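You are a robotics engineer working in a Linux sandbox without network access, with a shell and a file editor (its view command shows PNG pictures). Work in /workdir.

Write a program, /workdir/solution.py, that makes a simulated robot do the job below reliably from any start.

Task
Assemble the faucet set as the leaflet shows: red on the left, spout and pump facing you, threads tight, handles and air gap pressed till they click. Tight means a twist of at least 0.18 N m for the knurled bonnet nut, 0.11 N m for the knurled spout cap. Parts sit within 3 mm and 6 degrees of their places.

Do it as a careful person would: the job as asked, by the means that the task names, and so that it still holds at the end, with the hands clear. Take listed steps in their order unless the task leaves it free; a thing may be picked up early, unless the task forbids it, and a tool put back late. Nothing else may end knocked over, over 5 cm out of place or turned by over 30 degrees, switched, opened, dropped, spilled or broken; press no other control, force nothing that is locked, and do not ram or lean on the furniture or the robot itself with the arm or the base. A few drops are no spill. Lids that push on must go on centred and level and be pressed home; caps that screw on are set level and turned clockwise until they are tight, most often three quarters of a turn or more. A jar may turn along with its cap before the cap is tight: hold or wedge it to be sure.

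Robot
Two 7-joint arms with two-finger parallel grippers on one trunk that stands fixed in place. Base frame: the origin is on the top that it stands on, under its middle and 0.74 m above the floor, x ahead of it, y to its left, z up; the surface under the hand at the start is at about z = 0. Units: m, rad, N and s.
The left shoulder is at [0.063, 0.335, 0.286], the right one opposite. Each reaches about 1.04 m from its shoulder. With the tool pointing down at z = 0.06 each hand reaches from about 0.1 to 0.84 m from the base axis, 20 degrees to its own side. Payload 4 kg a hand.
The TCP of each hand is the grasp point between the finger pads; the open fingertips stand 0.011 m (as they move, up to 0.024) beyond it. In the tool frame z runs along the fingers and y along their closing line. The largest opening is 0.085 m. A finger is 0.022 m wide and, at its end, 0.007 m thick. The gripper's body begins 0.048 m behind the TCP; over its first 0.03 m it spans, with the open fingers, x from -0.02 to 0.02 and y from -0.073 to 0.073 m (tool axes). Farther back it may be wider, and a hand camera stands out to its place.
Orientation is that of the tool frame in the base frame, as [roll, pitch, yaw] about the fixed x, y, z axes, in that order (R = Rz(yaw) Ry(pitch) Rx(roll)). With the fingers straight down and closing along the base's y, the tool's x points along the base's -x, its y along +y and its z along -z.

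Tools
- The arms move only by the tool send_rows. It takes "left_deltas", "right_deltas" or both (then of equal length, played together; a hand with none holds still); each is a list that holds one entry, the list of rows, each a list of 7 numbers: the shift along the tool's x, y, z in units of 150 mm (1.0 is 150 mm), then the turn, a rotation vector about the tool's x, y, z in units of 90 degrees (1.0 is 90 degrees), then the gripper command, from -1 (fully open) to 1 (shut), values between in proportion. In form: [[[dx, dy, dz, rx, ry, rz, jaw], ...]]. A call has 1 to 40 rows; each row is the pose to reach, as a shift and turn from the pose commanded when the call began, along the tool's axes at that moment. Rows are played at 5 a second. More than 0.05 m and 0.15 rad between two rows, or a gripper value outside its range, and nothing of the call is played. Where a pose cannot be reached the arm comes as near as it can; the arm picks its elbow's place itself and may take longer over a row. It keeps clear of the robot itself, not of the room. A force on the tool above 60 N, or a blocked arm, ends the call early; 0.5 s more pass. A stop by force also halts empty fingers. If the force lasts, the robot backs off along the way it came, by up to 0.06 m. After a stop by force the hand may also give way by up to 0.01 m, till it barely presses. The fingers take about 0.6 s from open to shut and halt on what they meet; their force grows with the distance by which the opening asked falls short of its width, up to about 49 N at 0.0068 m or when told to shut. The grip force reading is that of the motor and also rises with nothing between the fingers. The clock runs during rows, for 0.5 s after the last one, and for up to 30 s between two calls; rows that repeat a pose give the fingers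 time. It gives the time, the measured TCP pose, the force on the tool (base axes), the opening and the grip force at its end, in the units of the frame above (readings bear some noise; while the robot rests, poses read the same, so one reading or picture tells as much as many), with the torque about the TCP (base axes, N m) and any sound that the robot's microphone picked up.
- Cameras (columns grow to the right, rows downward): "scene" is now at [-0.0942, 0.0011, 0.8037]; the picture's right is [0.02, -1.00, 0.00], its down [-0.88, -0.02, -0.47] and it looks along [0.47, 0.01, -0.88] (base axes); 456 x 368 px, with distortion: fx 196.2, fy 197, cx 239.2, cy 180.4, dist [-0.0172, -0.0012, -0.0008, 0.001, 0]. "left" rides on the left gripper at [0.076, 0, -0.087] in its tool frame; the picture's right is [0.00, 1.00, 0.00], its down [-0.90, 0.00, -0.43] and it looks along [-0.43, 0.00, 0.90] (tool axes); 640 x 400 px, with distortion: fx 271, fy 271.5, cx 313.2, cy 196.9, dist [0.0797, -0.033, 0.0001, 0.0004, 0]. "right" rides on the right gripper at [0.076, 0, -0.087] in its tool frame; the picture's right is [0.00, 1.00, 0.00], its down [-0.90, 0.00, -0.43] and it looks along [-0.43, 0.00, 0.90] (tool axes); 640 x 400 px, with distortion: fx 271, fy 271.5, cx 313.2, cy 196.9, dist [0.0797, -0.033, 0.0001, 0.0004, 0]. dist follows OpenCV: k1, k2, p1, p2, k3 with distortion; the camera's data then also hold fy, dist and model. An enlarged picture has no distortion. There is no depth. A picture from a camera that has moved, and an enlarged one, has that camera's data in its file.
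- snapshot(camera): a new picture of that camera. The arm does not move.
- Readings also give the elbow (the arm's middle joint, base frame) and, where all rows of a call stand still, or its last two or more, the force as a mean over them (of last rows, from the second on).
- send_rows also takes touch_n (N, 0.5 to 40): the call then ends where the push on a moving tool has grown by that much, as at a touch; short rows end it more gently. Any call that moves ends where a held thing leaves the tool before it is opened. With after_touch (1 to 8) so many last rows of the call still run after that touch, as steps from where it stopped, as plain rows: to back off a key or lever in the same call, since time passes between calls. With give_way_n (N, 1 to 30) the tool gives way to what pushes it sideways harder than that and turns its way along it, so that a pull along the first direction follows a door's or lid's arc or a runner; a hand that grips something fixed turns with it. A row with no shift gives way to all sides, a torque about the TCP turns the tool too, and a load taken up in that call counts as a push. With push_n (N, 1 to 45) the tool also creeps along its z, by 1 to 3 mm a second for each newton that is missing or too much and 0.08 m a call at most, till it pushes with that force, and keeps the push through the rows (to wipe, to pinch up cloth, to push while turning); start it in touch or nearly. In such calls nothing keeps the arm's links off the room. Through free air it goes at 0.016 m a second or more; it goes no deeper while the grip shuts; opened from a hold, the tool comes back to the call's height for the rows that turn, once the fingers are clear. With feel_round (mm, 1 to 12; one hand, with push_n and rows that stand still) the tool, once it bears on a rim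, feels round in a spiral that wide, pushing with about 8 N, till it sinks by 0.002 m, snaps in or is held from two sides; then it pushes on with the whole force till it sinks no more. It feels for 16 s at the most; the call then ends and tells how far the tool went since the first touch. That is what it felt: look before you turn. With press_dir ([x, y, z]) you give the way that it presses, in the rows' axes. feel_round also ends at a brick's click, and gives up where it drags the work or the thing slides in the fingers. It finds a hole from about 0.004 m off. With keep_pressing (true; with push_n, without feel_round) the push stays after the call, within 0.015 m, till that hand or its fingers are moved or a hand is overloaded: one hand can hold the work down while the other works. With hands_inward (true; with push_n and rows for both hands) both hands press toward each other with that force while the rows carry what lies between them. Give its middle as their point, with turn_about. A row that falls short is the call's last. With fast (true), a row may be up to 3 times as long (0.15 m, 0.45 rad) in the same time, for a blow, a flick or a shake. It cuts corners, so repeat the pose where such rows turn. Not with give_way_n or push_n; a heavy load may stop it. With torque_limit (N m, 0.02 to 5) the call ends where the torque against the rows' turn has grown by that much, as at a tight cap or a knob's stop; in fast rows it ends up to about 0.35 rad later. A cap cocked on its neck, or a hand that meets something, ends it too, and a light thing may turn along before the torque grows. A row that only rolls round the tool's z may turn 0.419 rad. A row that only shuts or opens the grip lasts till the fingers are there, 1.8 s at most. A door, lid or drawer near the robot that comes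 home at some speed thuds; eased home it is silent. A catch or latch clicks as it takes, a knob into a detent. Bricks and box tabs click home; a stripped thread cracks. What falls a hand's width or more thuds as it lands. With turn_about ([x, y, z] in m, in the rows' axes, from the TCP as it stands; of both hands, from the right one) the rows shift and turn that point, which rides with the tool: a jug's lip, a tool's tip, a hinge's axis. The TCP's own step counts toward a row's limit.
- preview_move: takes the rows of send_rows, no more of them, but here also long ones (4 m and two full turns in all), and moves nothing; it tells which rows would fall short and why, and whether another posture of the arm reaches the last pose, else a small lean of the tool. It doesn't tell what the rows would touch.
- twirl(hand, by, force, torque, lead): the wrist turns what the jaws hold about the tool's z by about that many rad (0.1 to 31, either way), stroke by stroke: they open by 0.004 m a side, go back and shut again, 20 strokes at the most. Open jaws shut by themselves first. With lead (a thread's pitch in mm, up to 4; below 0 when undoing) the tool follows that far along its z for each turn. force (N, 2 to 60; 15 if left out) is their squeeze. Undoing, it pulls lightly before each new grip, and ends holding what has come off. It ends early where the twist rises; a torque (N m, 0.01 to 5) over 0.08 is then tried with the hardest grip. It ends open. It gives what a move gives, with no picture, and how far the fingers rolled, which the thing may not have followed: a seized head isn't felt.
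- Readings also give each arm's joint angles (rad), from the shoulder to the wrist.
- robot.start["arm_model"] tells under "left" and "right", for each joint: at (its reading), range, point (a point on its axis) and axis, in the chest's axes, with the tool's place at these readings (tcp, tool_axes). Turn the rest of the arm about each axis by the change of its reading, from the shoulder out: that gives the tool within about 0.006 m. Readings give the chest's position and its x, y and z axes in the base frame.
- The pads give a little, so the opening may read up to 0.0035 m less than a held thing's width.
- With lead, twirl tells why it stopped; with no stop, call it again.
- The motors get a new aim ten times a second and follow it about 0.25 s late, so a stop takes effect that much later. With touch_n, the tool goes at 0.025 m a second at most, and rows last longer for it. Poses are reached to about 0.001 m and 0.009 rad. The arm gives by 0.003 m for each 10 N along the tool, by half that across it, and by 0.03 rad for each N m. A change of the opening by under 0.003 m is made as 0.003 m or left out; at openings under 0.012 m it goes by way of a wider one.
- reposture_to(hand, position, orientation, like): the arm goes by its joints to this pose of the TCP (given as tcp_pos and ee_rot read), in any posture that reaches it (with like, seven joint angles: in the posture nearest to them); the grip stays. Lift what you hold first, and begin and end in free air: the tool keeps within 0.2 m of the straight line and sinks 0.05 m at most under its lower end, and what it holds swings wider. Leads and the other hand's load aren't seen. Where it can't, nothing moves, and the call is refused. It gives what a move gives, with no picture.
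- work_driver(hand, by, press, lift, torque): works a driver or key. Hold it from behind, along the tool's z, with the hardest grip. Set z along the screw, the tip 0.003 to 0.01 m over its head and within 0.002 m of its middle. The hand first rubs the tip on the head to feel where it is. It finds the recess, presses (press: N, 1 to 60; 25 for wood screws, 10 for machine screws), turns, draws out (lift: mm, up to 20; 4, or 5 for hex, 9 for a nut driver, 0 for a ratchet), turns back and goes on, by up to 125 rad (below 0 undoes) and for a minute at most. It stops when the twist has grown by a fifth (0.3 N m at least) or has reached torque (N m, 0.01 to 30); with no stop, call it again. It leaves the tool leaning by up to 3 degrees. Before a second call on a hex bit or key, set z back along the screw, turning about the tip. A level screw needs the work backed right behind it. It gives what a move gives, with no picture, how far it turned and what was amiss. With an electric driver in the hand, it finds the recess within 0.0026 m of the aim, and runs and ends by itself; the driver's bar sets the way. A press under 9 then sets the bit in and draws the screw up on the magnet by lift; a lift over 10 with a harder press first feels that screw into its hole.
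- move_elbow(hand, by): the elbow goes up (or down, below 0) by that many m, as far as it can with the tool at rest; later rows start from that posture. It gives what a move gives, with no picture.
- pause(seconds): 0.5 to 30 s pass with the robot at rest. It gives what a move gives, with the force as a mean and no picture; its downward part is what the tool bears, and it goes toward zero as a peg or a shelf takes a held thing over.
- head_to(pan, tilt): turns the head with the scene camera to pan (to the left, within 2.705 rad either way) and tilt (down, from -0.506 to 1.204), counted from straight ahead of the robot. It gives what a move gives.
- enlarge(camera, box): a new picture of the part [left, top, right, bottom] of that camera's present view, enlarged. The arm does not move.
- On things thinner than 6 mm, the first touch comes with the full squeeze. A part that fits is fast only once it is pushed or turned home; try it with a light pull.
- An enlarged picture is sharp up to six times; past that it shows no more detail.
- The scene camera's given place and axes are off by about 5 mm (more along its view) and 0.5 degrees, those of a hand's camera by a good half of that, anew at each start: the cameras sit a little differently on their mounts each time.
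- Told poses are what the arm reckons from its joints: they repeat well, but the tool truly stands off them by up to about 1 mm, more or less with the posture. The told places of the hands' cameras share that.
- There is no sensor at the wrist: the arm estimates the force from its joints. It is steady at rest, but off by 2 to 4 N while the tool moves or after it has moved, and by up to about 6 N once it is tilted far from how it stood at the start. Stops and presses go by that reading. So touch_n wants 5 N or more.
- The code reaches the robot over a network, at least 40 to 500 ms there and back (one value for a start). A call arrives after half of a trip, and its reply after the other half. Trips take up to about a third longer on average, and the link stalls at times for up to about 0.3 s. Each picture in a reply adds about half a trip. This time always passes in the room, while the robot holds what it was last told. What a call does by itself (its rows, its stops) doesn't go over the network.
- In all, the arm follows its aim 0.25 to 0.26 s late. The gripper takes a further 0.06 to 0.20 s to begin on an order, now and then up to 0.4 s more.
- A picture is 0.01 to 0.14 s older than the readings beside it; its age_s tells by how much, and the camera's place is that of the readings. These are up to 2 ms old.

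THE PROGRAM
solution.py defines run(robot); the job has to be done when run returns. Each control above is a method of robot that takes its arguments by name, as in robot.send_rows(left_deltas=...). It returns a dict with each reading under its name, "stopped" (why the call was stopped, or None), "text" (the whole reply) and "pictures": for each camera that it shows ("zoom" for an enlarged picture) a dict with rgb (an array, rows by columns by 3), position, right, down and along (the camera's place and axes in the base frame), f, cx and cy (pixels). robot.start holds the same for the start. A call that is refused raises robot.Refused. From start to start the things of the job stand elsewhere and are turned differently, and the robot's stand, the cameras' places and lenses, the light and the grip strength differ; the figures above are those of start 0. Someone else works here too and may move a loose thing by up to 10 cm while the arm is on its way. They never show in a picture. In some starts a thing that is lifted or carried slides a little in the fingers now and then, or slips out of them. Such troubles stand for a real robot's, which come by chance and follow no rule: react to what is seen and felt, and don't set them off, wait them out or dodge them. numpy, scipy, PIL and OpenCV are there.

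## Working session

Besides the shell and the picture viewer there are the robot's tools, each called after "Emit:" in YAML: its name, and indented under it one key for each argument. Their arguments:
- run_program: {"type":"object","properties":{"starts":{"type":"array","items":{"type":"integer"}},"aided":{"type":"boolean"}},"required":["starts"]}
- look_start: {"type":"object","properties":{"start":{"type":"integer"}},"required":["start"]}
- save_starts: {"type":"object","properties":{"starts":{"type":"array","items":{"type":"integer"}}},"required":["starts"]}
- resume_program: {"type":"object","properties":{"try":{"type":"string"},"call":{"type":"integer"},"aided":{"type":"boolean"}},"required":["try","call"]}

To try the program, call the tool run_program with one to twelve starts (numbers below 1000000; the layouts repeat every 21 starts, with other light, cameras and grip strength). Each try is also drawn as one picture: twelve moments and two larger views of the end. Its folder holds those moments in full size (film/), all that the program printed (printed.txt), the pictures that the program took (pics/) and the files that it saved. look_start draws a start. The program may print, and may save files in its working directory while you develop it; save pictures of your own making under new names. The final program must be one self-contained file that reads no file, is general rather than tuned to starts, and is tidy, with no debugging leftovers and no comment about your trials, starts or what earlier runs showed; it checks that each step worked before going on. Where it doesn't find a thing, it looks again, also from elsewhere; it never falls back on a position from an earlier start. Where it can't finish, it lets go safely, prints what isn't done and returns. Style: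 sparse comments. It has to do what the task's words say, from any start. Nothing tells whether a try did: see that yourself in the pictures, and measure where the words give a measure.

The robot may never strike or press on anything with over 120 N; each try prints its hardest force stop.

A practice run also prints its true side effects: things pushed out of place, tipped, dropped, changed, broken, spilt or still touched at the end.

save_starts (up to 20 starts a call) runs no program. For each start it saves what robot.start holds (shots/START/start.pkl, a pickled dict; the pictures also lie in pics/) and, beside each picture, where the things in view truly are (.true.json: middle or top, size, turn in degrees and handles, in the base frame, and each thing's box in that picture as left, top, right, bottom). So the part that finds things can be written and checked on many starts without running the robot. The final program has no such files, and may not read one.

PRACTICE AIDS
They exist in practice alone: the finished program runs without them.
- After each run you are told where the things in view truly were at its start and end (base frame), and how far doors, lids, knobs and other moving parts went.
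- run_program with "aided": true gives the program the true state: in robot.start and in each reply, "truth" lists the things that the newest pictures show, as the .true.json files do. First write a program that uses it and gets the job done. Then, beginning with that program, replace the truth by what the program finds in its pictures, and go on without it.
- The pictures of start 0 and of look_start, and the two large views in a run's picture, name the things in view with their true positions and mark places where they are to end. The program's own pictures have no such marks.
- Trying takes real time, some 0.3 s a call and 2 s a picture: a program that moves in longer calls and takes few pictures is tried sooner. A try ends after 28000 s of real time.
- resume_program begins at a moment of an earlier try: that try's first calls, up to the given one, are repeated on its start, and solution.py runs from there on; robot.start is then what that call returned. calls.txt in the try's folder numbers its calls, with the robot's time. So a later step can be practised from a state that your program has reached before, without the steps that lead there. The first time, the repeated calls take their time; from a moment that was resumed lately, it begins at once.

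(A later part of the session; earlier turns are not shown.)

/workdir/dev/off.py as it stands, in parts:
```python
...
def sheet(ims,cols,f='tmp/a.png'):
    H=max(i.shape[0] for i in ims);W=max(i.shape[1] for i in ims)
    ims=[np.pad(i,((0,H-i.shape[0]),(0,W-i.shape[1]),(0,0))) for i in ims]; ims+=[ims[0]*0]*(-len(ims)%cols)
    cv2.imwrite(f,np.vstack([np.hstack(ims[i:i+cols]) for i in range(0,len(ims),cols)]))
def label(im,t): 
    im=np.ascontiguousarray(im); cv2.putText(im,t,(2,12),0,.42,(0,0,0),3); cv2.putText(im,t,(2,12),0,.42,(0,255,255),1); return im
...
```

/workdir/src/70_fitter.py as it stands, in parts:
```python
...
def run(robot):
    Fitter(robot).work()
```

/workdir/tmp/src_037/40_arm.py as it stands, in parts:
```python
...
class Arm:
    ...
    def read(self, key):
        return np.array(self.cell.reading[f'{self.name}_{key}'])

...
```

Emit:
run_program:
  starts: [155,156,157,158,159,160,161,163,164,165,166,167]
  aided: false

```text
start 155: the program ran to its end; ended at 1305 s after 582 calls; force stops 0; side effects: none; picture: runs/040_start155/film.png
truly, at the start (base frame, m): hot cartridge middle [0.159, 0.214, 0.032], turned -177.0 degrees; cold cartridge middle [0.556, -0.067, 0.032], turned -49.0 degrees; deck plate middle [0.192, 0.403, 0.01], turned 72.0 degrees; swivel spout middle [0.436, -0.185, 0.056], turned -90.0 degrees; soap pump collar middle [0.577, 0.557, 0.018], turned 85.0 degrees; soap pump middle [0.722, 0.71, 0.009], turned -78.0 degrees; knurled bonnet nut middle [0.301, 0.719, 0.009], turned -35.0 degrees; hot faucet handle middle [0.512, 0.472, 0.034], turned -52.0 degrees; knurled bonnet nut middle [0.501, 0.156, 0.009], turned 22.0 degrees; cold faucet handle middle [0.495, -0.09, 0.034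], turned -90.0 degrees; knurled spout cap middle [0.453, 0.034, 0.012], turned -157.0 degrees; air gap cap middle [0.374, 0.489, 0.009], turned 115.0 degrees; air gap cover middle [0.232, -0.016, 0.023], turned 174.0 degrees
truly, at the end (base frame, m): cold cartridge middle [0.365, 0.1, 0.126], turned 72.0 degrees; deck plate middle [0.366, 0.2, 0.094], turned -90.0 degrees; swivel spout middle [0.283, 0.2, 0.151], turned -90.0 degrees; soap pump collar middle [0.365, 0.377, 0.084], turned -5.0 degrees; soap pump middle [0.335, 0.376, 0.082], turned -87.0 degrees; knurled bonnet nut middle [0.365, 0.1, 0.12], turned -39.0 degrees; hot faucet handle middle [0.365, 0.3, 0.139], turned 90.0 degrees; knurled bonnet nut middle [0.365, 0.3, 0.12], turned -79.0 degrees; cold faucet handle middle [0.365, 0.1, 0.139], turned 0.0 degrees; knurled spout cap middle [0.365, 0.2, 0.181], turned 14.0 degrees; air gap cap middle [0.365, 0.022, 0.115], turned -35.0 degrees; air gap cover middle [0.365, 0.022, 0.111], turned -96.0 degrees

start 156: the program ran to its end; ended at 1475 s after 685 calls; force stops 0; side effects: none; picture: runs/040_start156/film.png
truly, at the start (base frame, m): hot cartridge middle [0.494, 0.261, 0.032], turned -22.0 degrees; cold cartridge middle [0.472, -0.18, 0.032], turned -178.0 degrees; deck plate middle [0.139, 0.085, 0.01], turned -65.0 degrees; swivel spout middle [0.436, -0.335, 0.056], turned -90.0 degrees; soap pump collar middle [0.401, 0.403, 0.02], turned -20.0 degrees; soap pump middle [0.512, 0.489, 0.009], turned 153.0 degrees; knurled bonnet nut middle [0.172, 0.483, 0.009], turned -102.0 degrees; hot faucet handle middle [0.405, 0.317, 0.034], turned -91.0 degrees; knurled bonnet nut middle [0.238, -0.16,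 0.009], turned 162.0 degrees; cold faucet handle middle [0.495, -0.25, 0.034], turned -92.0 degrees; knurled spout cap middle [0.487, -0.112, 0.012], turned -118.0 degrees; air gap cap middle [0.164, 0.395, 0.009], turned 0.0 degrees; air gap cover middle [0.23, -0.293, 0.023], turned 142.0 degrees
truly, at the end (base frame, m): hot cartridge middle [0.366, 0.15, 0.126], turned 143.0 degrees; cold cartridge middle [0.365, -0.05, 0.126], turned -178.0 degrees; deck plate middle [0.366, 0.051, 0.094], turned 90.0 degrees; swivel spout middle [0.283, 0.05, 0.151], turned -90.0 degrees; soap pump collar middle [0.366, 0.229, 0.084], turned -82.0 degrees; soap pump middle [0.335, 0.229, 0.082], turned -90.0 degrees; knurled bonnet nut middle [0.365, -0.05, 0.12], turned -74.0 degrees; hot faucet handle middle [0.366, 0.15, 0.139], turned -90.0 degrees; knurled bonnet nut middle [0.365, 0.15, 0.12], turned -143.0 degrees; cold faucet handle middle [0.365, -0.05, 0.139], turned 0.0 degrees; knurled spout cap middle [0.365, 0.05, 0.181], turned -79.0 degrees; air gap cover middle [0.365, -0.128, 0.111], turned -158.0 degrees
hot bonnet nut: it slipped out of the fingers

start 157: the program ran to its end; ended at 1710 s after 787 calls; force stops 0; side effects: none; picture: runs/040_start157/film.png
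truly, at the start (base frame, m): hot cartridge middle [0.225, 0.331, 0.032], turned 32.0 degrees; cold cartridge middle [0.221, -0.34, 0.032], turned -45.0 degrees; deck plate middle [0.23, -0.04, 0.01], turned 51.0 degrees; swivel spout middle [0.436, -0.385, 0.056], turned -90.0 degrees; soap pump collar middle [0.355, 0.502, 0.018], turned -10.0 degrees; soap pump middle [0.479, 0.538, 0.009], turned -90.0 degrees; knurled bonnet nut middle [0.097, 0.16, 0.009], turned 136.0 degrees; hot faucet handle middle [0.587, 0.313, 0.034], turned -121.0 degrees; knurled bonnet nut middle [0.225, -0.262, 0.009], turned 122.0 degrees; cold faucet handle middle [0.446, -0.263, 0.034], turned -176.0 degrees; knurled spout cap middle [0.59, -0.28, 0.012], turned 60.0 degrees; air gap cap middle [0.609, 0.464, 0.009], turned -51.0 degrees; air gap cover middle [0.358, -0.522, 0.023], turned 89.0 degrees; leaflet middle [0.654, 0.006, 0.133], turned -92.0 degrees
truly, at the end (base frame, m): deck plate middle [0.366, -0.001, 0.094], turned 90.0 degrees; swivel spout middle [0.283, -0.001, 0.151], turned -89.0 degrees; soap pump collar middle [0.365, 0.177, 0.084], turned 3.0 degrees; soap pump middle [0.335, 0.177, 0.082], turned -91.0 degrees; hot faucet handle middle [0.366, 0.1, 0.139], turned 90.0 degrees; cold faucet handle middle [0.366, -0.1, 0.139], turned -180.0 degrees; knurled spout cap middle [0.365, 0.0, 0.181], turned -162.0 degrees; air gap cap middle [0.365, -0.178, 0.115], turned 39.0 degrees; air gap cover middle [0.365, -0.178, 0.111], turned -1.0 degrees
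hot cartridge: it slipped out of the fingers
spout: it does not go on
spout: it slipped out of the fingers

start 158: the program ran to its end; ended at 1378 s after 670 calls; force stops 0; side effects: none; picture: runs/040_start158/film.png
truly, at the start (base frame, m): hot cartridge middle [0.351, 0.457, 0.032], turned 14.0 degrees; cold cartridge middle [0.489, -0.12, 0.032], turned -169.0 degrees; deck plate middle [0.198, -0.033, 0.01], turned -84.0 degrees; swivel spout middle [0.436, -0.385, 0.056], turned -90.0 degrees; soap pump collar middle [0.218, 0.271, 0.018], turned -103.0 degrees; soap pump middle [0.51, 0.357, 0.009], turned 13.0 degrees; knurled bonnet nut middle [0.634, 0.283, 0.009], turned -31.0 degrees; hot faucet handle middle [0.502, 0.114, 0.034], turned 67.0 degrees; knurled bonnet nut middle [0.172, -0.497, 0.009], turned -112.0 degrees; cold faucet handle middle [0.41, -0.306, 0.034], turned -2.0 degrees; knurled spout cap middle [0.614, -0.346, 0.012], turned 68.0 degrees; air gap cap middle [0.148, 0.169, 0.009], turned 36.0 degrees; air gap cover middle [0.326, -0.492, 0.023], turned -62.0 degrees; leaflet middle [0.688, 0.005, 0.133], turned -90.0 degrees
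truly, at the end (base frame, m): hot cartridge middle [0.366, 0.1, 0.126], turned 119.0 degrees; cold cartridge middle [0.365, -0.1, 0.126], turned 24.0 degrees; deck plate middle [0.366, -0.001, 0.094], turned -91.0 degrees; swivel spout middle [0.283, 0.001, 0.151], turned -91.0 degrees; soap pump collar middle [0.366, 0.178, 0.084], turned 37.0 degrees; soap pump middle [0.336, 0.178, 0.082], turned -90.0 degrees; knurled bonnet nut middle [0.365, -0.1, 0.12], turned -109.0 degrees; hot faucet handle middle [0.366, 0.1, 0.139], turned 90.0 degrees; cold faucet handle middle [0.365, -0.1, 0.139], turned 180.0 degrees; knurled spout cap middle [0.365, 0.0, 0.181], turned -155.0 degrees; air gap cover middle [0.365, -0.178, 0.111], turned 43.0 degrees
cold cartridge: it slipped out of the fingers
spout cap: it slipped out of the fingers

start 159: the program ran to its end; ended at 1325 s after 593 calls; force stops 0; side effects: none; picture: runs/040_start159/film.png
truly, at the start (base frame, m): hot cartridge middle [0.482, 0.438, 0.032], turned -28.0 degrees; cold cartridge middle [0.635, -0.212, 0.032], turned 138.0 degrees; deck plate middle [0.203, 0.156, 0.01], turned 114.0 degrees; swivel spout middle [0.436, -0.385, 0.056], turned -90.0 degrees; soap pump collar middle [0.564, 0.464, 0.018], turned 52.0 degrees; soap pump middle [0.47, 0.385, 0.058], turned -90.0 degrees; knurled bonnet nut middle [0.225, 0.47, 0.009], turned 67.0 degrees; hot faucet handle middle [0.462, 0.249, 0.034], turned 34.0 degrees; knurled bonnet nut middle [0.165, -0.234, 0.009], turned 135.0 degrees; cold faucet handle middle [0.449, -0.271, 0.034], turned 40.0 degrees; knurled spout cap middle [0.391, -0.555, 0.012], turned -173.0 degrees; air gap cap middle [0.631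, 0.364, 0.009], turned 38.0 degrees; air gap cover middle [0.207, -0.401, 0.023], turned 167.0 degrees; leaflet middle [0.662, 0.072, 0.133], turned -94.0 degrees
truly, at the end (base frame, m): hot cartridge middle [0.365, 0.1, 0.126], turned 153.0 degrees; cold cartridge middle [0.365, -0.1, 0.126], turned -102.0 degrees; deck plate middle [0.364, 0.0, 0.094], turned 90.0 degrees; swivel spout middle [0.283, 0.001, 0.151], turned -90.0 degrees; soap pump collar middle [0.365, 0.179, 0.084], turned -113.0 degrees; soap pump middle [0.335, 0.179, 0.082], turned -90.0 degrees; knurled bonnet nut middle [0.365, 0.1, 0.12], turned 112.0 degrees; hot faucet handle middle [0.365, 0.1, 0.139], turned 90.0 degrees; cold faucet handle middle [0.365, -0.1, 0.139], turned -180.0 degrees; knurled spout cap middle [0.365, 0.0, 0.181], turned -65.0 degrees; air gap cap middle [0.365, -0.178, 0.115], turned -157.0 degrees; air gap cover middle [0.365, -0.178, 0.111], turned 168.0 degrees

start 160: the program ran to its end; ended at 1305 s after 586 calls; force stops 0; side effects: none; picture: runs/040_start160/film.png
truly, at the start (base frame, m): hot cartridge middle [0.434, 0.319, 0.032], turned -176.0 degrees; cold cartridge middle [0.505, -0.034, 0.032], turned 70.0 degrees; deck plate middle [0.217, 0.087, 0.01], turned -100.0 degrees; swivel spout middle [0.436, -0.385, 0.056], turned -90.0 degrees; soap pump collar middle [0.187, 0.341, 0.018], turned -111.0 degrees; soap pump middle [0.486, 0.417, 0.009], turned -154.0 degrees; knurled bonnet nut middle [0.334, 0.554, 0.009], turned -149.0 degrees; hot faucet handle middle [0.492, 0.224, 0.034], turned -96.0 degrees; knurled bonnet nut middle [0.647, -0.402, 0.009], turned -26.0 degrees; cold faucet handle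 middle [0.482, -0.178, 0.034], turned -87.0 degrees; knurled spout cap middle [0.414, -0.519, 0.012], turned 179.0 degrees; air gap cap middle [0.476, 0.09, 0.009], turned -85.0 degrees; air gap cover middle [0.157, -0.251, 0.023], turned -2.0 degrees; leaflet middle [0.674, 0.008, 0.133], turned -82.0 degrees
truly, at the end (base frame, m): hot cartridge middle [0.365, 0.099, 0.126], turned 94.0 degrees; cold cartridge middle [0.366, -0.1, 0.126], turned -81.0 degrees; deck plate middle [0.366, -0.001, 0.094], turned 90.0 degrees; swivel spout middle [0.283, 0.001, 0.151], turned -90.0 degrees; soap pump collar middle [0.366, 0.177, 0.084], turned -48.0 degrees; soap pump middle [0.335, 0.177, 0.082], turned -89.0 degrees; knurled bonnet nut middle [0.365, 0.1, 0.12], turned -16.0 degrees; hot faucet handle middle [0.365, 0.099, 0.139], turned -180.0 degrees; knurled bonnet nut middle [0.365, -0.1, 0.12], turned 155.0 degrees; cold faucet handle middle [0.366, -0.1, 0.139], turned 0.0 degrees; knurled spout cap middle [0.365, 0.0, 0.181], turned -128.0 degrees; air gap cap middle [0.365, -0.178, 0.115], turned 141.0 degrees; air gap cover middle [0.365, -0.178, 0.111], turned -122.0 degrees

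start 161: the program ran to its end; ended at 1536 s after 667 calls; force stops 0; side effects: none; picture: runs/040_start161/film.png
truly, at the start (base frame, m): cold cartridge middle [0.328, -0.341, 0.032], turned 170.0 degrees; deck plate middle [0.121, 0.107, 0.01], turned -98.0 degrees; swivel spout middle [0.386, -0.185, 0.056], turned -90.0 degrees; soap pump collar middle [0.497, 0.613, 0.018], turned -54.0 degrees; soap pump middle [0.463, 0.516, 0.009], turned 92.0 degrees; knurled bonnet nut middle [0.285, 0.679, 0.009], turned 72.0 degrees; hot faucet handle middle [0.43, 0.411, 0.034], turned 127.0 degrees; knurled bonnet nut middle [0.24, -0.356, 0.009], turned 135.0 degrees; cold faucet handle middle [0.43, -0.058, 0.034], turned -26.0 degrees; knurled spout cap middle [0.153, -0.103, 0.012], turned 145.0 degrees; air gap cap middle [0.152, 0.339, 0.009], turned -169.0 degrees; air gap cover middle [0.613, -0.047, 0.023], turned 3.0 degrees; pocket screw box middle [0.45, 0.76, 0.038], turned 5.0 degrees; leaflet middle [0.603, 0.22, 0.133], turned -92.0 degrees
truly, at the end (base frame, m): deck plate middle [0.316, 0.2, 0.094], turned -90.0 degrees; swivel spout middle [0.233, 0.2, 0.151], turned -90.0 degrees; soap pump collar middle [0.316, 0.377, 0.084], turned 14.0 degrees; soap pump middle [0.286, 0.377, 0.082], turned -91.0 degrees; knurled bonnet nut middle [0.315, 0.3, 0.12], turned -10.0 degrees; hot faucet handle middle [0.316, 0.3, 0.139], turned 0.0 degrees; cold faucet handle middle [0.315, 0.1, 0.139], turned 90.0 degrees; knurled spout cap middle [0.315, 0.2, 0.181], turned 121.0 degrees; air gap cover middle [0.315, 0.022, 0.111], turned -177.0 degrees
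cold cartridge: it slipped out of the fingers
cold cartridge: it slipped out of the fingers
soap pump: it does not sit right

start 163: the program ran to its end; ended at 1960 s after 988 calls; force stops 0; side effects: none; picture: runs/040_start163/film.png
truly, at the start (base frame, m): hot cartridge middle [0.319, 0.462, 0.032], turned -55.0 degrees; cold cartridge middle [0.102, -0.191, 0.032], turned -18.0 degrees; deck plate middle [0.209, 0.066, 0.01], turned -102.0 degrees; swivel spout middle [0.436, -0.285, 0.056], turned -90.0 degrees; soap pump collar middle [0.251, 0.491, 0.018], turned 86.0 degrees; soap pump middle [0.494, 0.456, 0.009], turned -54.0 degrees; knurled bonnet nut middle [0.219, 0.361, 0.009], turned -70.0 degrees; hot faucet handle middle [0.464, 0.259, 0.034], turned 13.0 degrees; knurled bonnet nut middle [0.256, -0.425, 0.009], turned -142.0 degrees; cold faucet handle middle [0.461, -0.144, 0.034], turned 10.0 degrees; knurled spout cap middle [0.376, -0.175, 0.012], turned -101.0 degrees; air gap cap middle [0.326, 0.574, 0.009], turned 69.0 degrees; air gap cover middle [0.242, -0.35, 0.023], turned 7.0 degrees; leaflet middle [0.662, 0.059, 0.133], turned -79.0 degrees
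truly, at the end (base frame, m): hot cartridge middle [0.365, 0.2, 0.126], turned 55.0 degrees; deck plate middle [0.366, 0.099, 0.094], turned -90.0 degrees; swivel spout middle [0.283, 0.101, 0.151], turned -91.0 degrees; soap pump collar middle [0.364, 0.279, 0.084], turned 91.0 degrees; soap pump middle [0.334, 0.28, 0.082], turned -91.0 degrees; knurled bonnet nut middle [0.365, 0.0, 0.12], turned 101.0 degrees; hot faucet handle middle [0.365, 0.2, 0.139], turned -91.0 degrees; knurled bonnet nut middle [0.365, 0.2, 0.12], turned 78.0 degrees; cold faucet handle middle [0.365, -0.001, 0.139], turned -91.0 degrees; knurled spout cap middle [0.365, 0.1, 0.181], turned -95.0 degrees; air gap cap middle [0.365, -0.078, 0.115], turned 137.0 degrees; air gap cover middle [0.365, -0.078, 0.111], turned 83.0 degrees
hot cartridge: it does not go on
air gap cap: it slipped out of the fingers

start 164: the program ran to its end; ended at 1569 s after 662 calls; force stops 0; side effects: none; picture: runs/040_start164/film.png
truly, at the start (base frame, m): hot cartridge middle [0.509, 0.3, 0.032], turned -9.0 degrees; cold cartridge middle [0.409, -0.257, 0.032], turned -13.0 degrees; deck plate middle [0.166, -0.143, 0.01], turned -136.0 degrees; swivel spout middle [0.386, -0.435, 0.056], turned -90.0 degrees; soap pump collar middle [0.137, 0.053, 0.018], turned -102.0 degrees; soap pump middle [0.463, 0.361, 0.009], turned 108.0 degrees; knurled bonnet nut middle [0.403, -0.014, 0.009], turned 47.0 degrees; hot faucet handle middle [0.523, 0.197, 0.034], turned -111.0 degrees; knurled bonnet nut middle [0.46, -0.167, 0.009], turned -8.0 degrees; cold faucet handle middle [0.423, -0.337, 0.034], turned -115.0 degrees; knurled spout cap middle [0.163, -0.456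, 0.012], turned -93.0 degrees; air gap cap middle [0.343, 0.213, 0.009], turned -14.0 degrees; air gap cover middle [0.317, -0.553, 0.023], turned 134.0 degrees; leaflet middle [0.622, -0.111, 0.133], turned -98.0 degrees
truly, at the end (base frame, m): hot cartridge middle [0.315, 0.05, 0.126], turned -54.0 degrees; cold cartridge middle [0.315, -0.15, 0.126], turned -28.0 degrees; deck plate middle [0.314, -0.05, 0.094], turned 90.0 degrees; swivel spout middle [0.233, -0.049, 0.151], turned -90.0 degrees; soap pump collar middle [0.314, 0.128, 0.084], turned -54.0 degrees; soap pump middle [0.283, 0.127, 0.082], turned -89.0 degrees; knurled bonnet nut middle [0.315, -0.15, 0.12], turned 47.0 degrees; hot faucet handle middle [0.315, 0.05, 0.139], turned -90.0 degrees; knurled bonnet nut middle [0.315, 0.05, 0.12], turned -161.0 degrees; cold faucet handle middle [0.315, -0.15, 0.139], turned -89.0 degrees; knurled spout cap middle [0.315, -0.05, 0.181], turned 92.0 degrees; air gap cap middle [0.315, -0.228, 0.115], turned 136.0 degrees; air gap cover middle [0.315, -0.228, 0.111], turned 108.0 degrees
hot handle: it slipped out of the fingers
air gap cover: it slipped out of the fingers
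air gap cover: it slipped out of the fingers

start 165: the program ran to its end; ended at 1626 s after 700 calls; force stops 0; side effects: none; picture: runs/040_start165/film.png
truly, at the start (base frame, m): cold cartridge middle [0.203, -0.134, 0.032], turned 135.0 degrees; deck plate middle [0.111, 0.028, 0.01], turned 80.0 degrees; swivel spout middle [0.386, -0.185, 0.056], turned -90.0 degrees; soap pump collar middle [0.53, 0.497, 0.018], turned 177.0 degrees; soap pump middle [0.444, 0.67, 0.009], turned -6.0 degrees; hot faucet handle middle [0.381, 0.482, 0.034], turned -51.0 degrees; knurled bonnet nut middle [0.591, -0.167, 0.009], turned -92.0 degrees; cold faucet handle middle [0.467, -0.096, 0.034], turned -61.0 degrees; knurled spout cap middle [0.374, -0.251, 0.012], turned -177.0 degrees; air gap cap middle [0.558, 0.561, 0.009], turned 152.0 degrees; air gap cover middle [0.203, -0.038, 0.023], turned 171.0 degrees; leaflet middle [0.558, 0.188, 0.133], turned -105.0 degrees
truly, at the end (base frame, m): deck plate middle [0.316, 0.2, 0.094], turned 90.0 degrees; swivel spout middle [0.233, 0.2, 0.151], turned -90.0 degrees; soap pump collar middle [0.316, 0.379, 0.084], turned 166.0 degrees; soap pump middle [0.286, 0.377, 0.082], turned -87.0 degrees; hot faucet handle middle [0.315, 0.3, 0.139], turned -90.0 degrees; cold faucet handle middle [0.315, 0.1, 0.139], turned -90.0 degrees; knurled spout cap middle [0.315, 0.2, 0.181], turned 113.0 degrees; air gap cap middle [0.315, 0.022, 0.115], turned -148.0 degrees; air gap cover middle [0.315, 0.022, 0.111], turned -84.0 degrees
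pump collar: it does not go on

start 166: the program ran to its end; ended at 1246 s after 589 calls; force stops 0; side effects: none; picture: runs/040_start166/film.png
truly, at the start (base frame, m): hot cartridge middle [0.244, 0.072, 0.032], turned -154.0 degrees; cold cartridge middle [0.464, -0.107, 0.032], turned -31.0 degrees; deck plate middle [0.147, -0.092, 0.01], turned 61.0 degrees; swivel spout middle [0.436, -0.485, 0.056], turned -90.0 degrees; soap pump collar middle [0.471, -0.039, 0.018], turned 139.0 degrees; soap pump middle [0.509, 0.355, 0.009], turned 173.0 degrees; knurled bonnet nut middle [0.562, 0.336, 0.009], turned 122.0 degrees; hot faucet handle middle [0.49, 0.148, 0.034], turned -120.0 degrees; cold faucet handle middle [0.426, -0.415, 0.034], turned -77.0 degrees; knurled spout cap middle [0.38, -0.668, 0.012], turned 49.0 degrees; air gap cap middle [0.284, 0.298, 0.009], turned -145.0 degrees; air gap cover middle [0.186, -0.332, 0.023], turned -17.0 degrees; leaflet middle [0.672, -0.131, 0.133], turned -82.0 degrees; cabinet screw box middle [0.52, -0.66, 0.038], turned -6.0 degrees
truly, at the end (base frame, m): cold cartridge middle [0.365, -0.201, 0.126], turned 179.0 degrees; deck plate middle [0.366, -0.101, 0.094], turned -90.0 degrees; swivel spout middle [0.283, -0.099, 0.151], turned -91.0 degrees; soap pump collar middle [0.365, 0.079, 0.084], turned -125.0 degrees; soap pump middle [0.334, 0.077, 0.082], turned -87.0 degrees; knurled bonnet nut middle [0.365, 0.0, 0.12], turned -26.0 degrees; hot faucet handle middle [0.365, 0.001, 0.139], turned -90.0 degrees; cold faucet handle middle [0.365, -0.201, 0.139], turned 90.0 degrees; knurled spout cap middle [0.365, -0.1, 0.181], turned 160.0 degrees; air gap cap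 middle [0.365, -0.278, 0.115], turned -40.0 degrees; air gap cover middle [0.365, -0.278, 0.111], turned -17.0 degrees

start 167: the program ran to its end; ended at 1413 s after 669 calls; force stops 0; side effects: none; picture: runs/040_start167/film.png
truly, at the start (base frame, m): hot cartridge middle [0.502, 0.518, 0.032], turned 159.0 degrees; cold cartridge middle [0.244, -0.309, 0.032], turned 177.0 degrees; deck plate middle [0.2, -0.055, 0.01], turned 92.0 degrees; swivel spout middle [0.436, -0.335, 0.056], turned -90.0 degrees; soap pump collar middle [0.195, 0.539, 0.018], turned 157.0 degrees; soap pump middle [0.48, 0.445, 0.009], turned -113.0 degrees; knurled bonnet nut middle [0.65, 0.393, 0.009], turned -57.0 degrees; hot faucet handle middle [0.471, 0.285, 0.034], turned 129.0 degrees; knurled bonnet nut middle [0.355, -0.467, 0.009], turned 180.0 degrees; cold faucet handle middle [0.619, -0.199, 0.034], turned -103.0 degrees; knurled spout cap middle [0.22, -0.247, 0.012], turned 137.0 degrees; air gap cap middle [0.279, 0.42, 0.009], turned 92.0 degrees; air gap cover middle [0.476, -0.235, 0.023], turned -129.0 degrees
truly, at the end (base frame, m): hot cartridge middle [0.365, 0.149, 0.126], turned 101.0 degrees; cold cartridge middle [0.366, -0.05, 0.126], turned -23.0 degrees; deck plate middle [0.366, 0.049, 0.094], turned 90.0 degrees; swivel spout middle [0.283, 0.05, 0.151], turned -90.0 degrees; soap pump collar middle [0.366, 0.228, 0.084], turned 165.0 degrees; soap pump middle [0.335, 0.227, 0.082], turned -89.0 degrees; knurled bonnet nut middle [0.365, -0.05, 0.12], turned -168.0 degrees; hot faucet handle middle [0.365, 0.149, 0.139], turned -180.0 degrees; knurled bonnet nut middle [0.365, 0.15, 0.12], turned 43.0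 degrees; cold faucet handle middle [0.366, -0.05, 0.139], turned -1.0 degrees; knurled spout cap middle [0.365, 0.05, 0.181], turned 127.0 degrees; air gap cap middle [0.365, -0.128, 0.115], turned -58.0 degrees; air gap cover middle [0.365, -0.128, 0.111], turned -114.0 degrees
air gap cover: it cannot be made out in the fingers
air gap cover: it slipped out of the fingers
```

View /workdir/runs/040_start163/film.png

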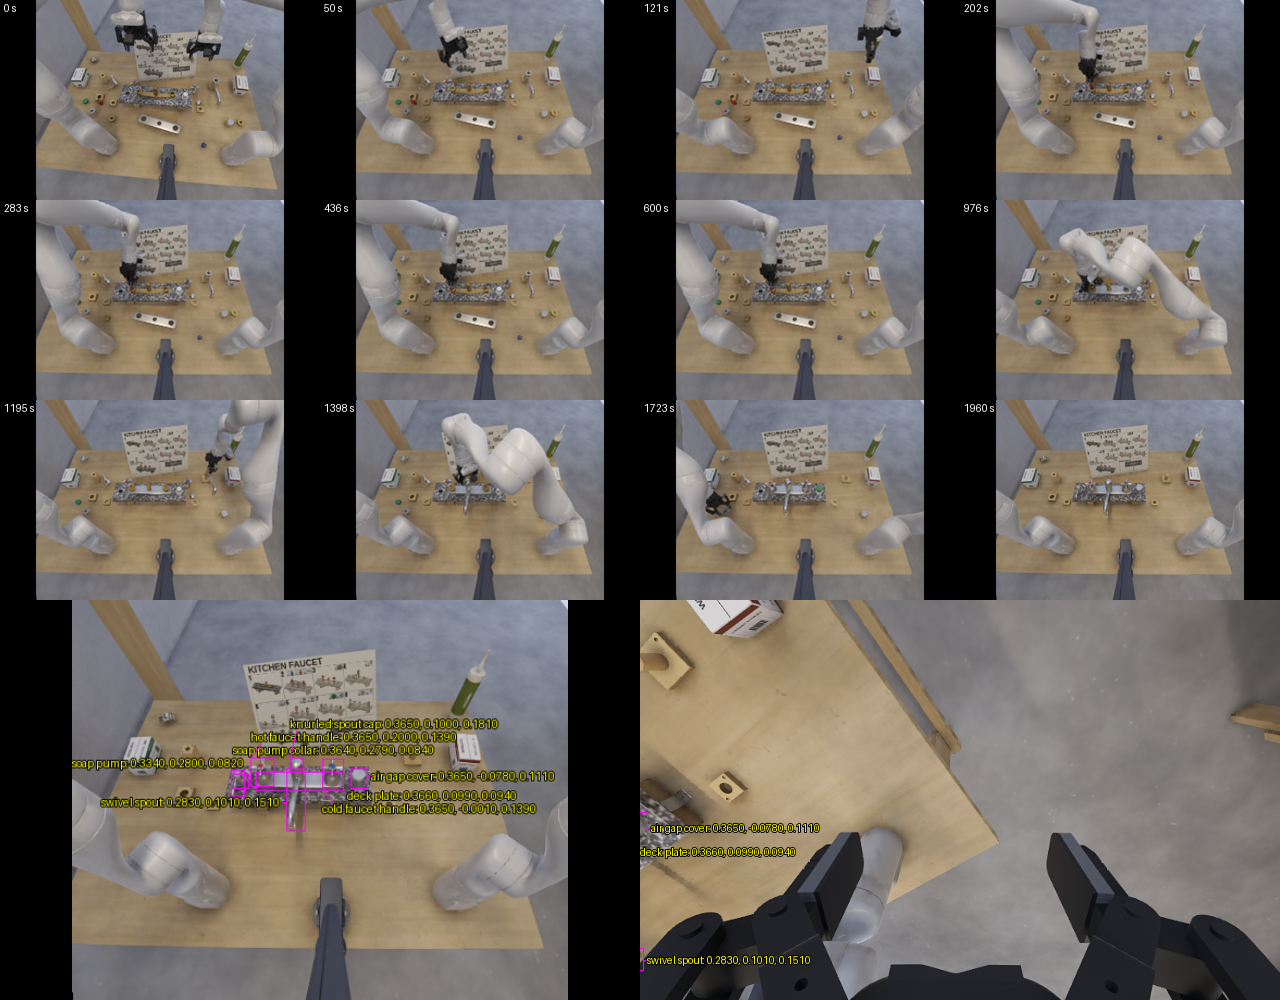

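```bash
cd /workdir && cp solution.py tmp/solution_040.py; head -c 1500 runs/040_start163/calls.txt; echo; for s in 155 156 157 158 159 160 161 163 164 165 166 167; do echo $s $(cat runs/040_start$s/printed.txt | tr '\n' ';'); done; find runs/040_start163 -maxdepth 1 | head -20
```

```text
1 1.7 s send_rows
2 2.0 s preview_move
3 10.6 s send_rows
4 14.0 s send_rows
5 14.9 s send_rows
6 15.1 s preview_move
7 23.8 s send_rows
8 26.4 s send_rows
9 27.6 s head_to
10 27.9 s snapshot
11 28.1 s enlarge
12 29.9 s send_rows
13 30.4 s preview_move
14 35.2 s send_rows
15 35.3 s enlarge
16 37.0 s send_rows
17 37.4 s preview_move
18 42.0 s send_rows
19 42.1 s enlarge
20 44.0 s send_rows
21 44.3 s preview_move
22 50.0 s send_rows
23 50.1 s enlarge
24 51.6 s send_rows
25 51.9 s preview_move
26 60.7 s send_rows
27 63.8 s send_rows
28 63.9 s enlarge
29 64.1 s enlarge
30 65.4 s send_rows
31 65.6 s preview_move
32 68.8 s send_rows
33 69.0 s enlarge
34 69.2 s enlarge
35 70.4 s send_rows
36 70.7 s preview_move
37 77.0 s send_rows
38 77.9 s send_rows
39 78.3 s preview_move
40 85.9 s send_rows
41 86.1 s enlarge
42 87.7 s send_rows
43 88.1 s preview_move
44 95.1 s send_rows
45 95.2 s enlarge
46 97.1 s send_rows
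47 97.4 s preview_move
48 103.5 s send_rows
49 103.6 s enlarge
50 105.5 s send_rows
51 105.8 s preview_move
52 114.5 s send_rows
53 116.5 s send_rows
54 116.6 s enlarge
55 116.8 s enlarge
56 118.1 s send_rows
57 118.5 s preview_move
58 121.2 s send_rows
59 121.3 s enlarge
60 121.5 s enlarge
61 152.4 s send_rows
62 152.8 s preview_move
63 160.4 s send_rows
64 163.8 s reposture_to
65 164.8 s send_rows
66 165.2 s preview_move
67 168.2 s send_rows
68 168.3 s enlarge
69 168.6 s enlarge
70 170.5 s send_rows
71 171.9 s send_rows
72 172.0 s enlarge
73 173.2 s send_rows
74 177.0 s send_
155
156 hot bonnet nut: it slipped out of the fingers;
157 hot cartridge: it slipped out of the fingers;spout: it does not go on;spout: it slipped out of the fingers;
158 cold cartridge: it slipped out of the fingers;spout cap: it slipped out of the fingers;
159
160
161 cold cartridge: it slipped out of the fingers;cold cartridge: it slipped out of the fingers;soap pump: it does not sit right;
163 hot cartridge: it does not go on;air gap cap: it slipped out of the fingers;
164 hot handle: it slipped out of the fingers;air gap cover: it slipped out of the fingers;air gap cover: it slipped out of the fingers;
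165 pump collar: it does not go on;
166
167 air gap cover: it cannot be made out in the fingers;air gap cover: it slipped out of the fingers;
runs/040_start163
runs/040_start163/film
runs/040_start163/calls.txt
runs/040_start163/solution.py
runs/040_start163/printed.txt
runs/040_start163/pics
runs/040_start163/film.png
```

```bash
cd /workdir && sed -n '73,330p' runs/040_start163/calls.txt | awk '{printf "%s:%s:%s ", $1,$2,substr($4,1,4)}' | fold -w 200; echo; find runs/040_start163/pics -name '*.png' | sort | sed 's/.*\///' | head -70 | tr '\n' ' '; cat tmp/s4.py; cat dev/trace.py; cat dev/t6.py; cat dev/truth.py
```

```text
73:173.2:send 74:177.0:send 75:178.3:send 76:179.3:send 77:180.5:send 78:180.6:enla 79:182.0:send 80:182.3:prev 81:184.9:send 82:185.1:enla 83:185.7:enla 84:187.2:send 85:188.4:send 86:188.5:enla 87:1
89.3:enla 88:190.5:send 89:191.7:send 90:191.8:enla 91:192.5:enla 92:193.7:send 93:194.8:send 94:194.9:enla 95:195.6:enla 96:196.8:send 97:197.9:send 98:199.1:send 99:201.8:send 100:201.9:enla 101:204
.2:send 102:206.0:send 103:207.9:send 104:209.7:send 105:211.5:send 106:213.3:send 107:215.2:send 108:217.0:send 109:218.9:send 110:221.6:send 111:224.3:send 112:224.4:enla 113:226.7:send 114:228.6:se
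nd 115:230.4:send 116:232.2:send 117:234.1:send 118:235.9:send 119:237.8:send 120:239.6:send 121:241.5:send 122:243.3:send 123:245.1:send 124:247.0:send 125:248.8:send 126:250.6:send 127:252.5:send 12
8:254.3:send 129:256.1:send 130:257.9:send 131:259.8:send 132:261.6:send 133:263.4:send 134:265.2:send 135:267.1:send 136:268.9:send 137:270.0:send 138:272.6:send 139:272.8:enla 140:274.2:send 141:275
.4:send 142:278.1:send 143:278.2:enla 144:279.5:send 145:280.8:send 146:283.4:send 147:283.5:enla 148:285.9:send 149:287.7:send 150:289.5:send 151:291.4:send 152:293.2:send 153:295.0:send 154:296.8:se
nd 155:298.6:send 156:300.5:send 157:302.3:send 158:304.1:send 159:306.0:send 160:307.8:send 161:309.6:send 162:311.5:send 163:313.3:send 164:315.3:send 165:317.1:send 166:318.9:send 167:320.8:send 16
8:322.6:send 169:324.4:send 170:326.2:send 171:328.1:send 172:329.9:send 173:331.7:send 174:333.6:send 175:335.4:send 176:336.5:send 177:339.1:send 178:339.2:enla 179:340.6:send 180:340.8:enla 181:344
.1:send 182:344.3:enla 183:346.3:send 184:346.6:prev 185:348.0:send 186:348.1:enla 187:348.8:enla 188:350.9:send 189:352.4:send 190:352.5:enla 191:353.0:enla 192:354.1:send 193:355.7:send 194:355.8:en
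la 195:356.4:enla 196:358.4:send 197:359.8:send 198:359.9:enla 199:360.6:enla 200:361.7:send 201:363.1:send 202:364.9:send 203:367.5:send 204:367.6:enla 205:370.0:send 206:371.9:send 207:373.7:send 20
8:375.5:send 209:377.3:send 210:379.2:send 211:381.0:send 212:382.8:send 213:384.6:send 214:386.5:send 215:388.3:send 216:390.1:send 217:391.9:send 218:393.7:send 219:395.6:send 220:397.4:send 221:399
.2:send 222:401.0:send 223:402.8:send 224:404.6:send 225:406.5:send 226:408.3:send 227:410.1:send 228:412.0:send 229:413.8:send 230:415.6:send 231:417.4:send 232:419.3:send 233:421.1:send 234:422.9:se
nd 235:424.7:send 236:426.6:send 237:428.4:send 238:430.2:send 239:432.0:send 240:433.1:send 241:435.7:send 242:435.8:enla 243:437.1:send 244:438.3:send 245:440.9:send 246:441.0:enla 247:443.4:send 24
8:445.2:send 249:447.1:send 250:448.9:send 251:450.7:send 252:452.6:send 253:454.4:send 254:456.2:send 255:458.1:send 256:459.9:send 257:461.7:send 258:463.5:send 259:465.3:send 260:467.1:send 261:469
.0:send 262:470.8:send 263:472.6:send 264:474.6:send 265:476.4:send 266:478.2:send 267:480.1:send 268:481.9:send 269:483.7:send 270:485.6:send 271:487.4:send 272:489.2:send 273:491.0:send 274:492.8:se
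nd 275:494.7:send 276:496.5:send 277:498.3:send 278:500.1:send 279:502.0:send 280:503.8:send 281:505.6:send 282:507.5:send 283:509.3:send 284:511.1:send 285:512.9:send 286:514.1:send 287:516.7:send 28
8:516.8:enla 289:519.1:send 290:521.2:send 291:523.0:send 292:524.8:send 293:526.7:send 294:528.5:send 295:530.3:send 296:532.1:send 297:534.0:send 298:535.9:send 299:537.7:send 300:539.5:send 301:541
.4:send 302:543.2:send 303:545.0:send 304:546.8:send 305:548.7:send 306:550.5:send 307:552.4:send 308:554.2:send 309:556.0:send 310:557.9:send 311:559.7:send 312:561.5:send 313:563.4:send 314:565.2:se
nd 315:567.0:send 316:568.9:send 317:570.7:send 318:572.6:send 319:574.4:send 320:576.2:send 321:578.0:send 322:579.9:send 323:581.7:send 324:583.5:send 325:585.3:send 326:587.2:send 327:589.0:send 32
8:590.8:send 329:592.6:send 330:594.5:send 
000_left.png 000_right.png 000_scene.png 012_scene.png 013_zoom.png 018_zoom.png 023_zoom.png 028_zoom.png 034_zoom.png 035_zoom.png 040_zoom.png 041_zoom.png 050_zoom.png 055_zoom.png 060_zoom.png 066_zoom.png 067_zoom.png 072_zoom.png 073_zoom.png 083_zoom.png 084_zoom.png 088_zoom.png 095_zoom.png 099_zoom.png 1002_zoom.png 1003_zoom.png 1006_zoom.png 1007_zoom.png 100_zoom.png 1010_zoom.png 1018_zoom.png 1022_zoom.png 1033_zoom.png 1037_zoom.png 103_zoom.png 1041_zoom.png 104_zoom.png 108_zoom.png 109_zoom.png 112_zoom.png 113_zoom.png 119_zoom.png 132_zoom.png 163_zoom.png 167_zoom.png 172_zoom.png 206_zoom.png 208_zoom.png 210_zoom.png 214_zoom.png 215_zoom.png 219_zoom.png 220_zoom.png 223_zoom.png 224_zoom.png 227_zoom.png 228_zoom.png 233_zoom.png 275_zoom.png 279_zoom.png 324_zoom.png 373_zoom.png 377_zoom.png 421_zoom.png 423_zoom.png 428_zoom.png 435_zoom.png 436_zoom.png 439_zoom.png 445_zoom.png import sys
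exec(open('dev/off.py').read())
ims=[]
for a in sys.argv[2:]:
    if '_start' in a: run=a; continue
    p=vpic(run,int(a)); ims.append(label(cv2.resize(p['rgb'][:,:,::-1],(480,300),interpolation=cv2.INTER_AREA),run[4:]+' '+a))
sheet(ims,int(sys.argv[1]))
import time, pickle, sys, traceback
np.set_printoptions(precision=1, suppress=True, linewidth=200)
LOG = open('log.txt', 'w'); T0 = time.time()
def say(*a): print(*a, file=LOG, flush=True)
def extra(d):
    return ' | '.join(l[:170] for l in d['text'].split('\n') if not l.startswith(('time_s', 'left_', 'right_', 'chest', 'head pan', 'left joints', 'right joints', 'stops so far')))
_call = Cell.call
def call(s, name, **kw):
    s.n = getattr(s, 'n', 0) + 1
    d = _call(s, name, **kw); e = extra(d)
    e = e.replace('the force on the tool changed by as much as was asked', 'touch').replace("; the commanded pose now lies on the row's line, as far along as the tool got", '')
    if name == 'enlarge': s.last = d['pictures']['zoom']
    elif e and e != 'every row is in reach' and name not in ('snapshot', 'head_to') or name == 'reposture_to': say('    >', s.n, name, *[f.name for f in traceback.extract_stack()[-5:-7:-1]], e[:330])
    return d
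Cell.call = call
def truth_of(w, part, T=None, th=None):
    T = part.pose if T is None else T
    l = [t for t in th or w.cell.reading.get('truth') or [] if t['name'] == TN.get(part.name, part.name)]
    if not l or T is None: return None, ''
    c = apply(T, true_mid(part))
    t = min(l, key=lambda t: np.linalg.norm(c - t['centre']))
    return t, 'err%s lean %.0f/%s' % ((c - t['centre']) / MM, lean_of(T) / DEG, t['tilt'])
_look = Worker.look
def look(w, arm, points, *ignored):
    v = _look(w, arm, points, *ignored); c = w.cell
    why = sys._getframe(1 + (sys._getframe(1).f_code.co_name == '<listcomp>')).f_code.co_name
    n = 'v%04d_%s' % (c.n, why); p = dict(c.last)
    cv2.imwrite(n + '.jpg', p.pop('rgb')[:, :, ::-1], [cv2.IMWRITE_JPEG_QUALITY, 97, cv2.IMWRITE_JPEG_SAMPLING_FACTOR, cv2.IMWRITE_JPEG_SAMPLING_FACTOR_444])
    p.update(cam=arm.name, tool=arm.pose, width=arm.width, truth=c.reading.get('truth'), deck=w.bench.pose, eye=v.eye, wood=c.wood[arm.name], joints=[a.joints for a in w.arms],
             parts={q.name: (q.pose, q.fitted) for q in w.bench.parts}, job=getattr(w, 'job', None), load=arm.load and arm.load.name, held=arm.held, shown=arm.shown, clutter=np.packbits([w.bench.bare, w.bench.cluttered]) if why in ('spot', 'scans', 'confirm') else None, ignored=[q.name for q in ignored])
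    pickle.dump(p, open(n + '.pk', 'wb'))
    return v
Worker.look = look
def traced(cls, name, after=None):
    f = getattr(cls, name)
    def g(w, *a, **k):
        M.clear(); r = f(w, *a, **k); say(w.cell.n, 't%.0f' % w.cell.reading['time_s'], name, after(w, r, *a) if after else ''); return r
    setattr(cls, name, g)
def tilt(T): return np.arccos(-T[2, 2]) / DEG
_match = match; M = []; _agree = agreement; A = [0]
def match(*a, **k): M.append(_match(*a, **k)); return M[-1]
def agreement(*a): A[0] = _agree(*a); return A[0]
def lk(): return 'like ' + ' / '.join('%.2f %.2f %.2f w%.1f #%d' % (m.edge, m.colour, m.share, m.weight, m.trial) for m in M[:1] + M[1:][-2:])
def true_at(w, part):
    t = truth_of(w, part, w.bench.place(part))[0]
    return t and 'TRUE %s yaw %s tilt %s z %s' % ((np.array(t['centre']) - w.F) / MM, t['yaw'], t['tilt'], t['foot_top_z'])
traced(Worker, 'find_deck', lambda w, r: ((w.bench.pose[:3, 3] - w.F) / MM, round(yaw_of(w.bench.pose) / DEG, 2), round(A[0], 2)))
traced(Worker, 'find_mount', lambda w, r, a: '%s %s %s %.2f' % (a.name, a.camera[:3, 3] / MM, rotvec(a.camera) / DEG, A[0]))
_sd = Worker.sight_deck
def sight_deck(w, a):
    for d in _sd(w, a): say('deck', a.name, (np.array(d[:2]) - w.F[:2]) / MM, '%.2f %.2f' % (d[2] / DEG, A[0])); yield d
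Worker.sight_deck = sight_deck
traced(Worker, 'survey', lambda w, r: ' | '.join('%s %s' % (p.name, truth_of(w, p, None, w.cell.robot.start.get('truth'))[1][3:] if p.pose is not None else 'MISSING') for p in w.bench.parts))
traced(Worker, 'confirm', lambda w, r, a, p: '%s %s %s' % (r, lk(), truth_of(w, p)[1]))
traced(Worker, 'seek', lambda w, r, p, *a: '%s %s %s' % (p.name, p.pose[:3, 3] / MM, truth_of(w, p)[1]))
traced(Worker, 'sight_place', lambda w, r, a, p, *x: 'shift %s %.2f' % (((r @ w.bench.place(p))[:3, 3] - w.bench.place(p)[:3, 3] + (w.bench.pose[:3, 3] - w.F) * w.F.any()) / MM, A[0]))
traced(Fitter, 'approach', lambda w, m, p, seat: ('' if seat else 'ASIDE ' + p.name) + '%s w%.0f open %.0f tilt %.0f cost %.1f %.1f seats %s at %s slide %s' % (m.arm.name, m.width / MM, m.take.opening / MM, tilt(m.take.tool), m.cost, m.take.cost, m.seats, m.take.tool[:3, 3] / MM, m.slide / MM))
traced(Fitter, 'lay_down')
traced(Fitter, 'duck', lambda w, r, a, p: 'tilt %.0f tcp z %.0f' % (tilt(a.pose), a.pose[2, 3] / MM))
traced(Fitter, 'peck', lambda w, r, a: r)
traced(Fitter, 'screw', lambda w, r, *a: r)
traced(Fitter, 'review')
traced(Fitter, 'reach_in', lambda w, r, a, T: 'miss %s' % ((a.pose - T)[:3, 3] / MM))
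traced(Fitter, 'sink', lambda w, r, a, p, g: '%s tilt %.0f off %s F %s %s' % (r, tilt(a.pose), (p.pose - g)[:3, 3] / MM, a.read('wrist_force'), true_at(w, p)))
_insp = Fitter.inspect
def inspect(w, p, *x):
    M.clear(); r = None
    try: r = _insp(w, p, *x); return r
    finally:
        if M: off = inv(w.bench.place(p)) @ M[-1].pose; say(w.cell.n, 'inspect', r, lk(), 'off', off[:3, 3] / MM, 'lean %.1f yaw %.1f' % (lean_of(off) / DEG, yaw_of(off) / DEG), true_at(w, p))
Fitter.inspect = inspect
_sl = Worker.sight_load
def sight_load(w, a):
    h = a.held; M.clear()
    try: _sl(w, a)
    finally:
        D = a.held @ inv(h); c = apply(h, a.load.shape.hull().mean(0))
        say(w.cell.n, 'load w%.1f moved %s %s ' % (a.width / MM, (apply(D, c) - c) / MM, rotvec(D) / DEG), lk(), truth_of(w, a.load)[1])
Worker.sight_load = sight_load
_acall = Arm.call
def acall(a, name, aim=None, **k):
    before = a.pose
    try: return _acall(a, name, aim, **k)
    finally:
        if name == 'twirl' or 'push_n' in k or ('touch_n' in k and sys._getframe(4).f_code.co_name in ('sink', 'press')):
            say('   ', 'twirl' if name == 'twirl' else 'push' if 'push_n' in k else 'feel', 'went', (a.pose - before)[:3, 3] / MM, 'tip %.1f' % ((a.pose[2, 3] - tip_reach(max(a.width, 0))) / MM),
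                'foot %.1f' % ((a.pose @ a.held)[2, 3] / MM) if a.load else '', 'F', a.read('wrist_force'), a.read('wrist_torque') * 100)
Arm.call = acall
_inst = Fitter.install
def install(w, part):
    w.job = part.name; say('=====', part.name, 'real %.0f' % (time.time() - T0))
    try: _inst(w, part)
    except Trouble as e: say('!!!!!', w.cell.n, part.name, e); raise
Fitter.install = install
def begin(robot):
    w = Fitter(robot); w.F = np.zeros(3)
    if robot.start.get('truth'): w.F = true_parts([], robot.start['truth'])[:3, 3]
    return w

_persist = Fitter.persist
def persist(w, name, step, *a):
    def guarded(*a):
        try: return step(*a)
        except Trouble: raise
        except Exception: say(traceback.format_exc()); print('BUG', traceback.format_exc()[-200:]); raise Trouble('bug')
    return _persist(w, name, guarded, *a)
Fitter.persist = persist

traced(Worker, 'sight_leaning', lambda w, r, p: 'None' if r is None else truth_of(w, p, r)[1])
traced(Fitter, 'guide', lambda w, r, p, *g: truth_of(w, p)[1])
class Late(BaseException): pass
_c2 = Cell.call
def _timed(s, name, **kw):
    if s.reading['time_s'] > 4500: raise Late()
    return _c2(s, name, **kw)
Cell.call = _timed
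def run(robot):
    w = begin(robot)
    try: w.work()
    except Late: print('LATE')
    except Exception: say(traceback.format_exc()); print(traceback.format_exc()[-300:])
    finally: print('real %.0f sim %.0f' % (time.time() - T0, w.cell.reading['time_s']), [p.name for p in w.bench.parts if not p.fitted])
TN = {'spout': 'swivel spout', 'spout cap': 'knurled spout cap', 'hot handle': 'hot faucet handle', 'cold handle': 'cold faucet handle', 'pump collar': 'soap pump collar', 'hot bonnet nut': 'knurled bonnet nut', 'cold bonnet nut': 'knurled bonnet nut'}
def true_mid(part):
    P = part.shape.skin[:, :3]
    return {'spout': np.array([0.082, 0, 0.048]), 'soap pump': np.array([0.0305, 0, 0.0545])}.get(part.name, (P.min(0) + P.max(0)) / 2)
def true_pose(part, t):
    yaw = t['yaw'] * DEG
    if part.name == 'spout': R = turn(EZ, yaw - np.pi / 2) @ turn(EY, t['tilt'] * DEG)
    elif part.name == 'soap pump': R = turn(EZ, yaw - np.pi / 2) if t['tilt'] < 45 else turn(EZ, yaw + np.pi) @ turn(EY, 7.5 * DEG) @ turn(EX, -np.pi / 2)
    else: R = turn(EZ, yaw)
    return pose(t['centre']) @ R @ pose(-true_mid(part))
def true_parts(parts, things):
    for part in parts:
        l = sorted([t for t in things if t['name'] == TN.get(part.name, part.name)], key=lambda t: -t['centre'][1] * part.place[0])
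        if l and not (part.name == 'cold bonnet nut' and len(l) == 1): part.pose = true_pose(part, l[0])
    sp = [t for t in things if t['name'] == 'swivel spout'][0]['centre']
    return shift(round(sp[0] - 0.071, 3), sp[1] + 0.385)
```

```bash
cd /workdir && cat > tmp/s5.py <<'EOF'
import sys, cv2, numpy as np, glob, os
exec(open('dev/off.py').read())
ims=[]
for a in sys.argv[2:]:
    if '_start' in a: run=a; continue
    f='runs/%s/pics/%03d_zoom.png'%(run,int(a))
    ims.append(label(cv2.resize(cv2.imread(f),(480,300),interpolation=cv2.INTER_AREA),run[4:]+' '+a))
sheet(ims,int(sys.argv[1]))
EOF
python3 tmp/s5.py 3 040_start163 084 088 095 099 100 104 112 113 119 132 163 206; find runs/040_start163/pics -name '*.png' | sed 's/.*\///;s/_.*//' | sort -n | tr '\n' ' ' | head -c 600
```

```text
000 000 000 012 013 018 023 028 034 035 040 041 050 055 060 066 067 072 073 083 084 088 095 099 100 103 104 108 109 112 113 119 132 163 167 172 206 208 210 214 215 219 220 223 224 227 228 233 275 279 324 373 377 421 423 428 435 436 439 445 449 450 454 455 458 461 465 466 469 475 480 481 484 485 488 491 495 496 499 505 509 510 514 515 519 522 529 530 533 540 546 547 550 551 554 557 561 577 578 581 588 593 594 597 598 601 604 608 624 625 628 635 639 640 643 644 647 654 661 662 666 679 680 683 689 693 694 697 698 701 704 709 724 725 728 734 740 741 744 745 748 751 755 765 766 769 775 779 780 783 
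```

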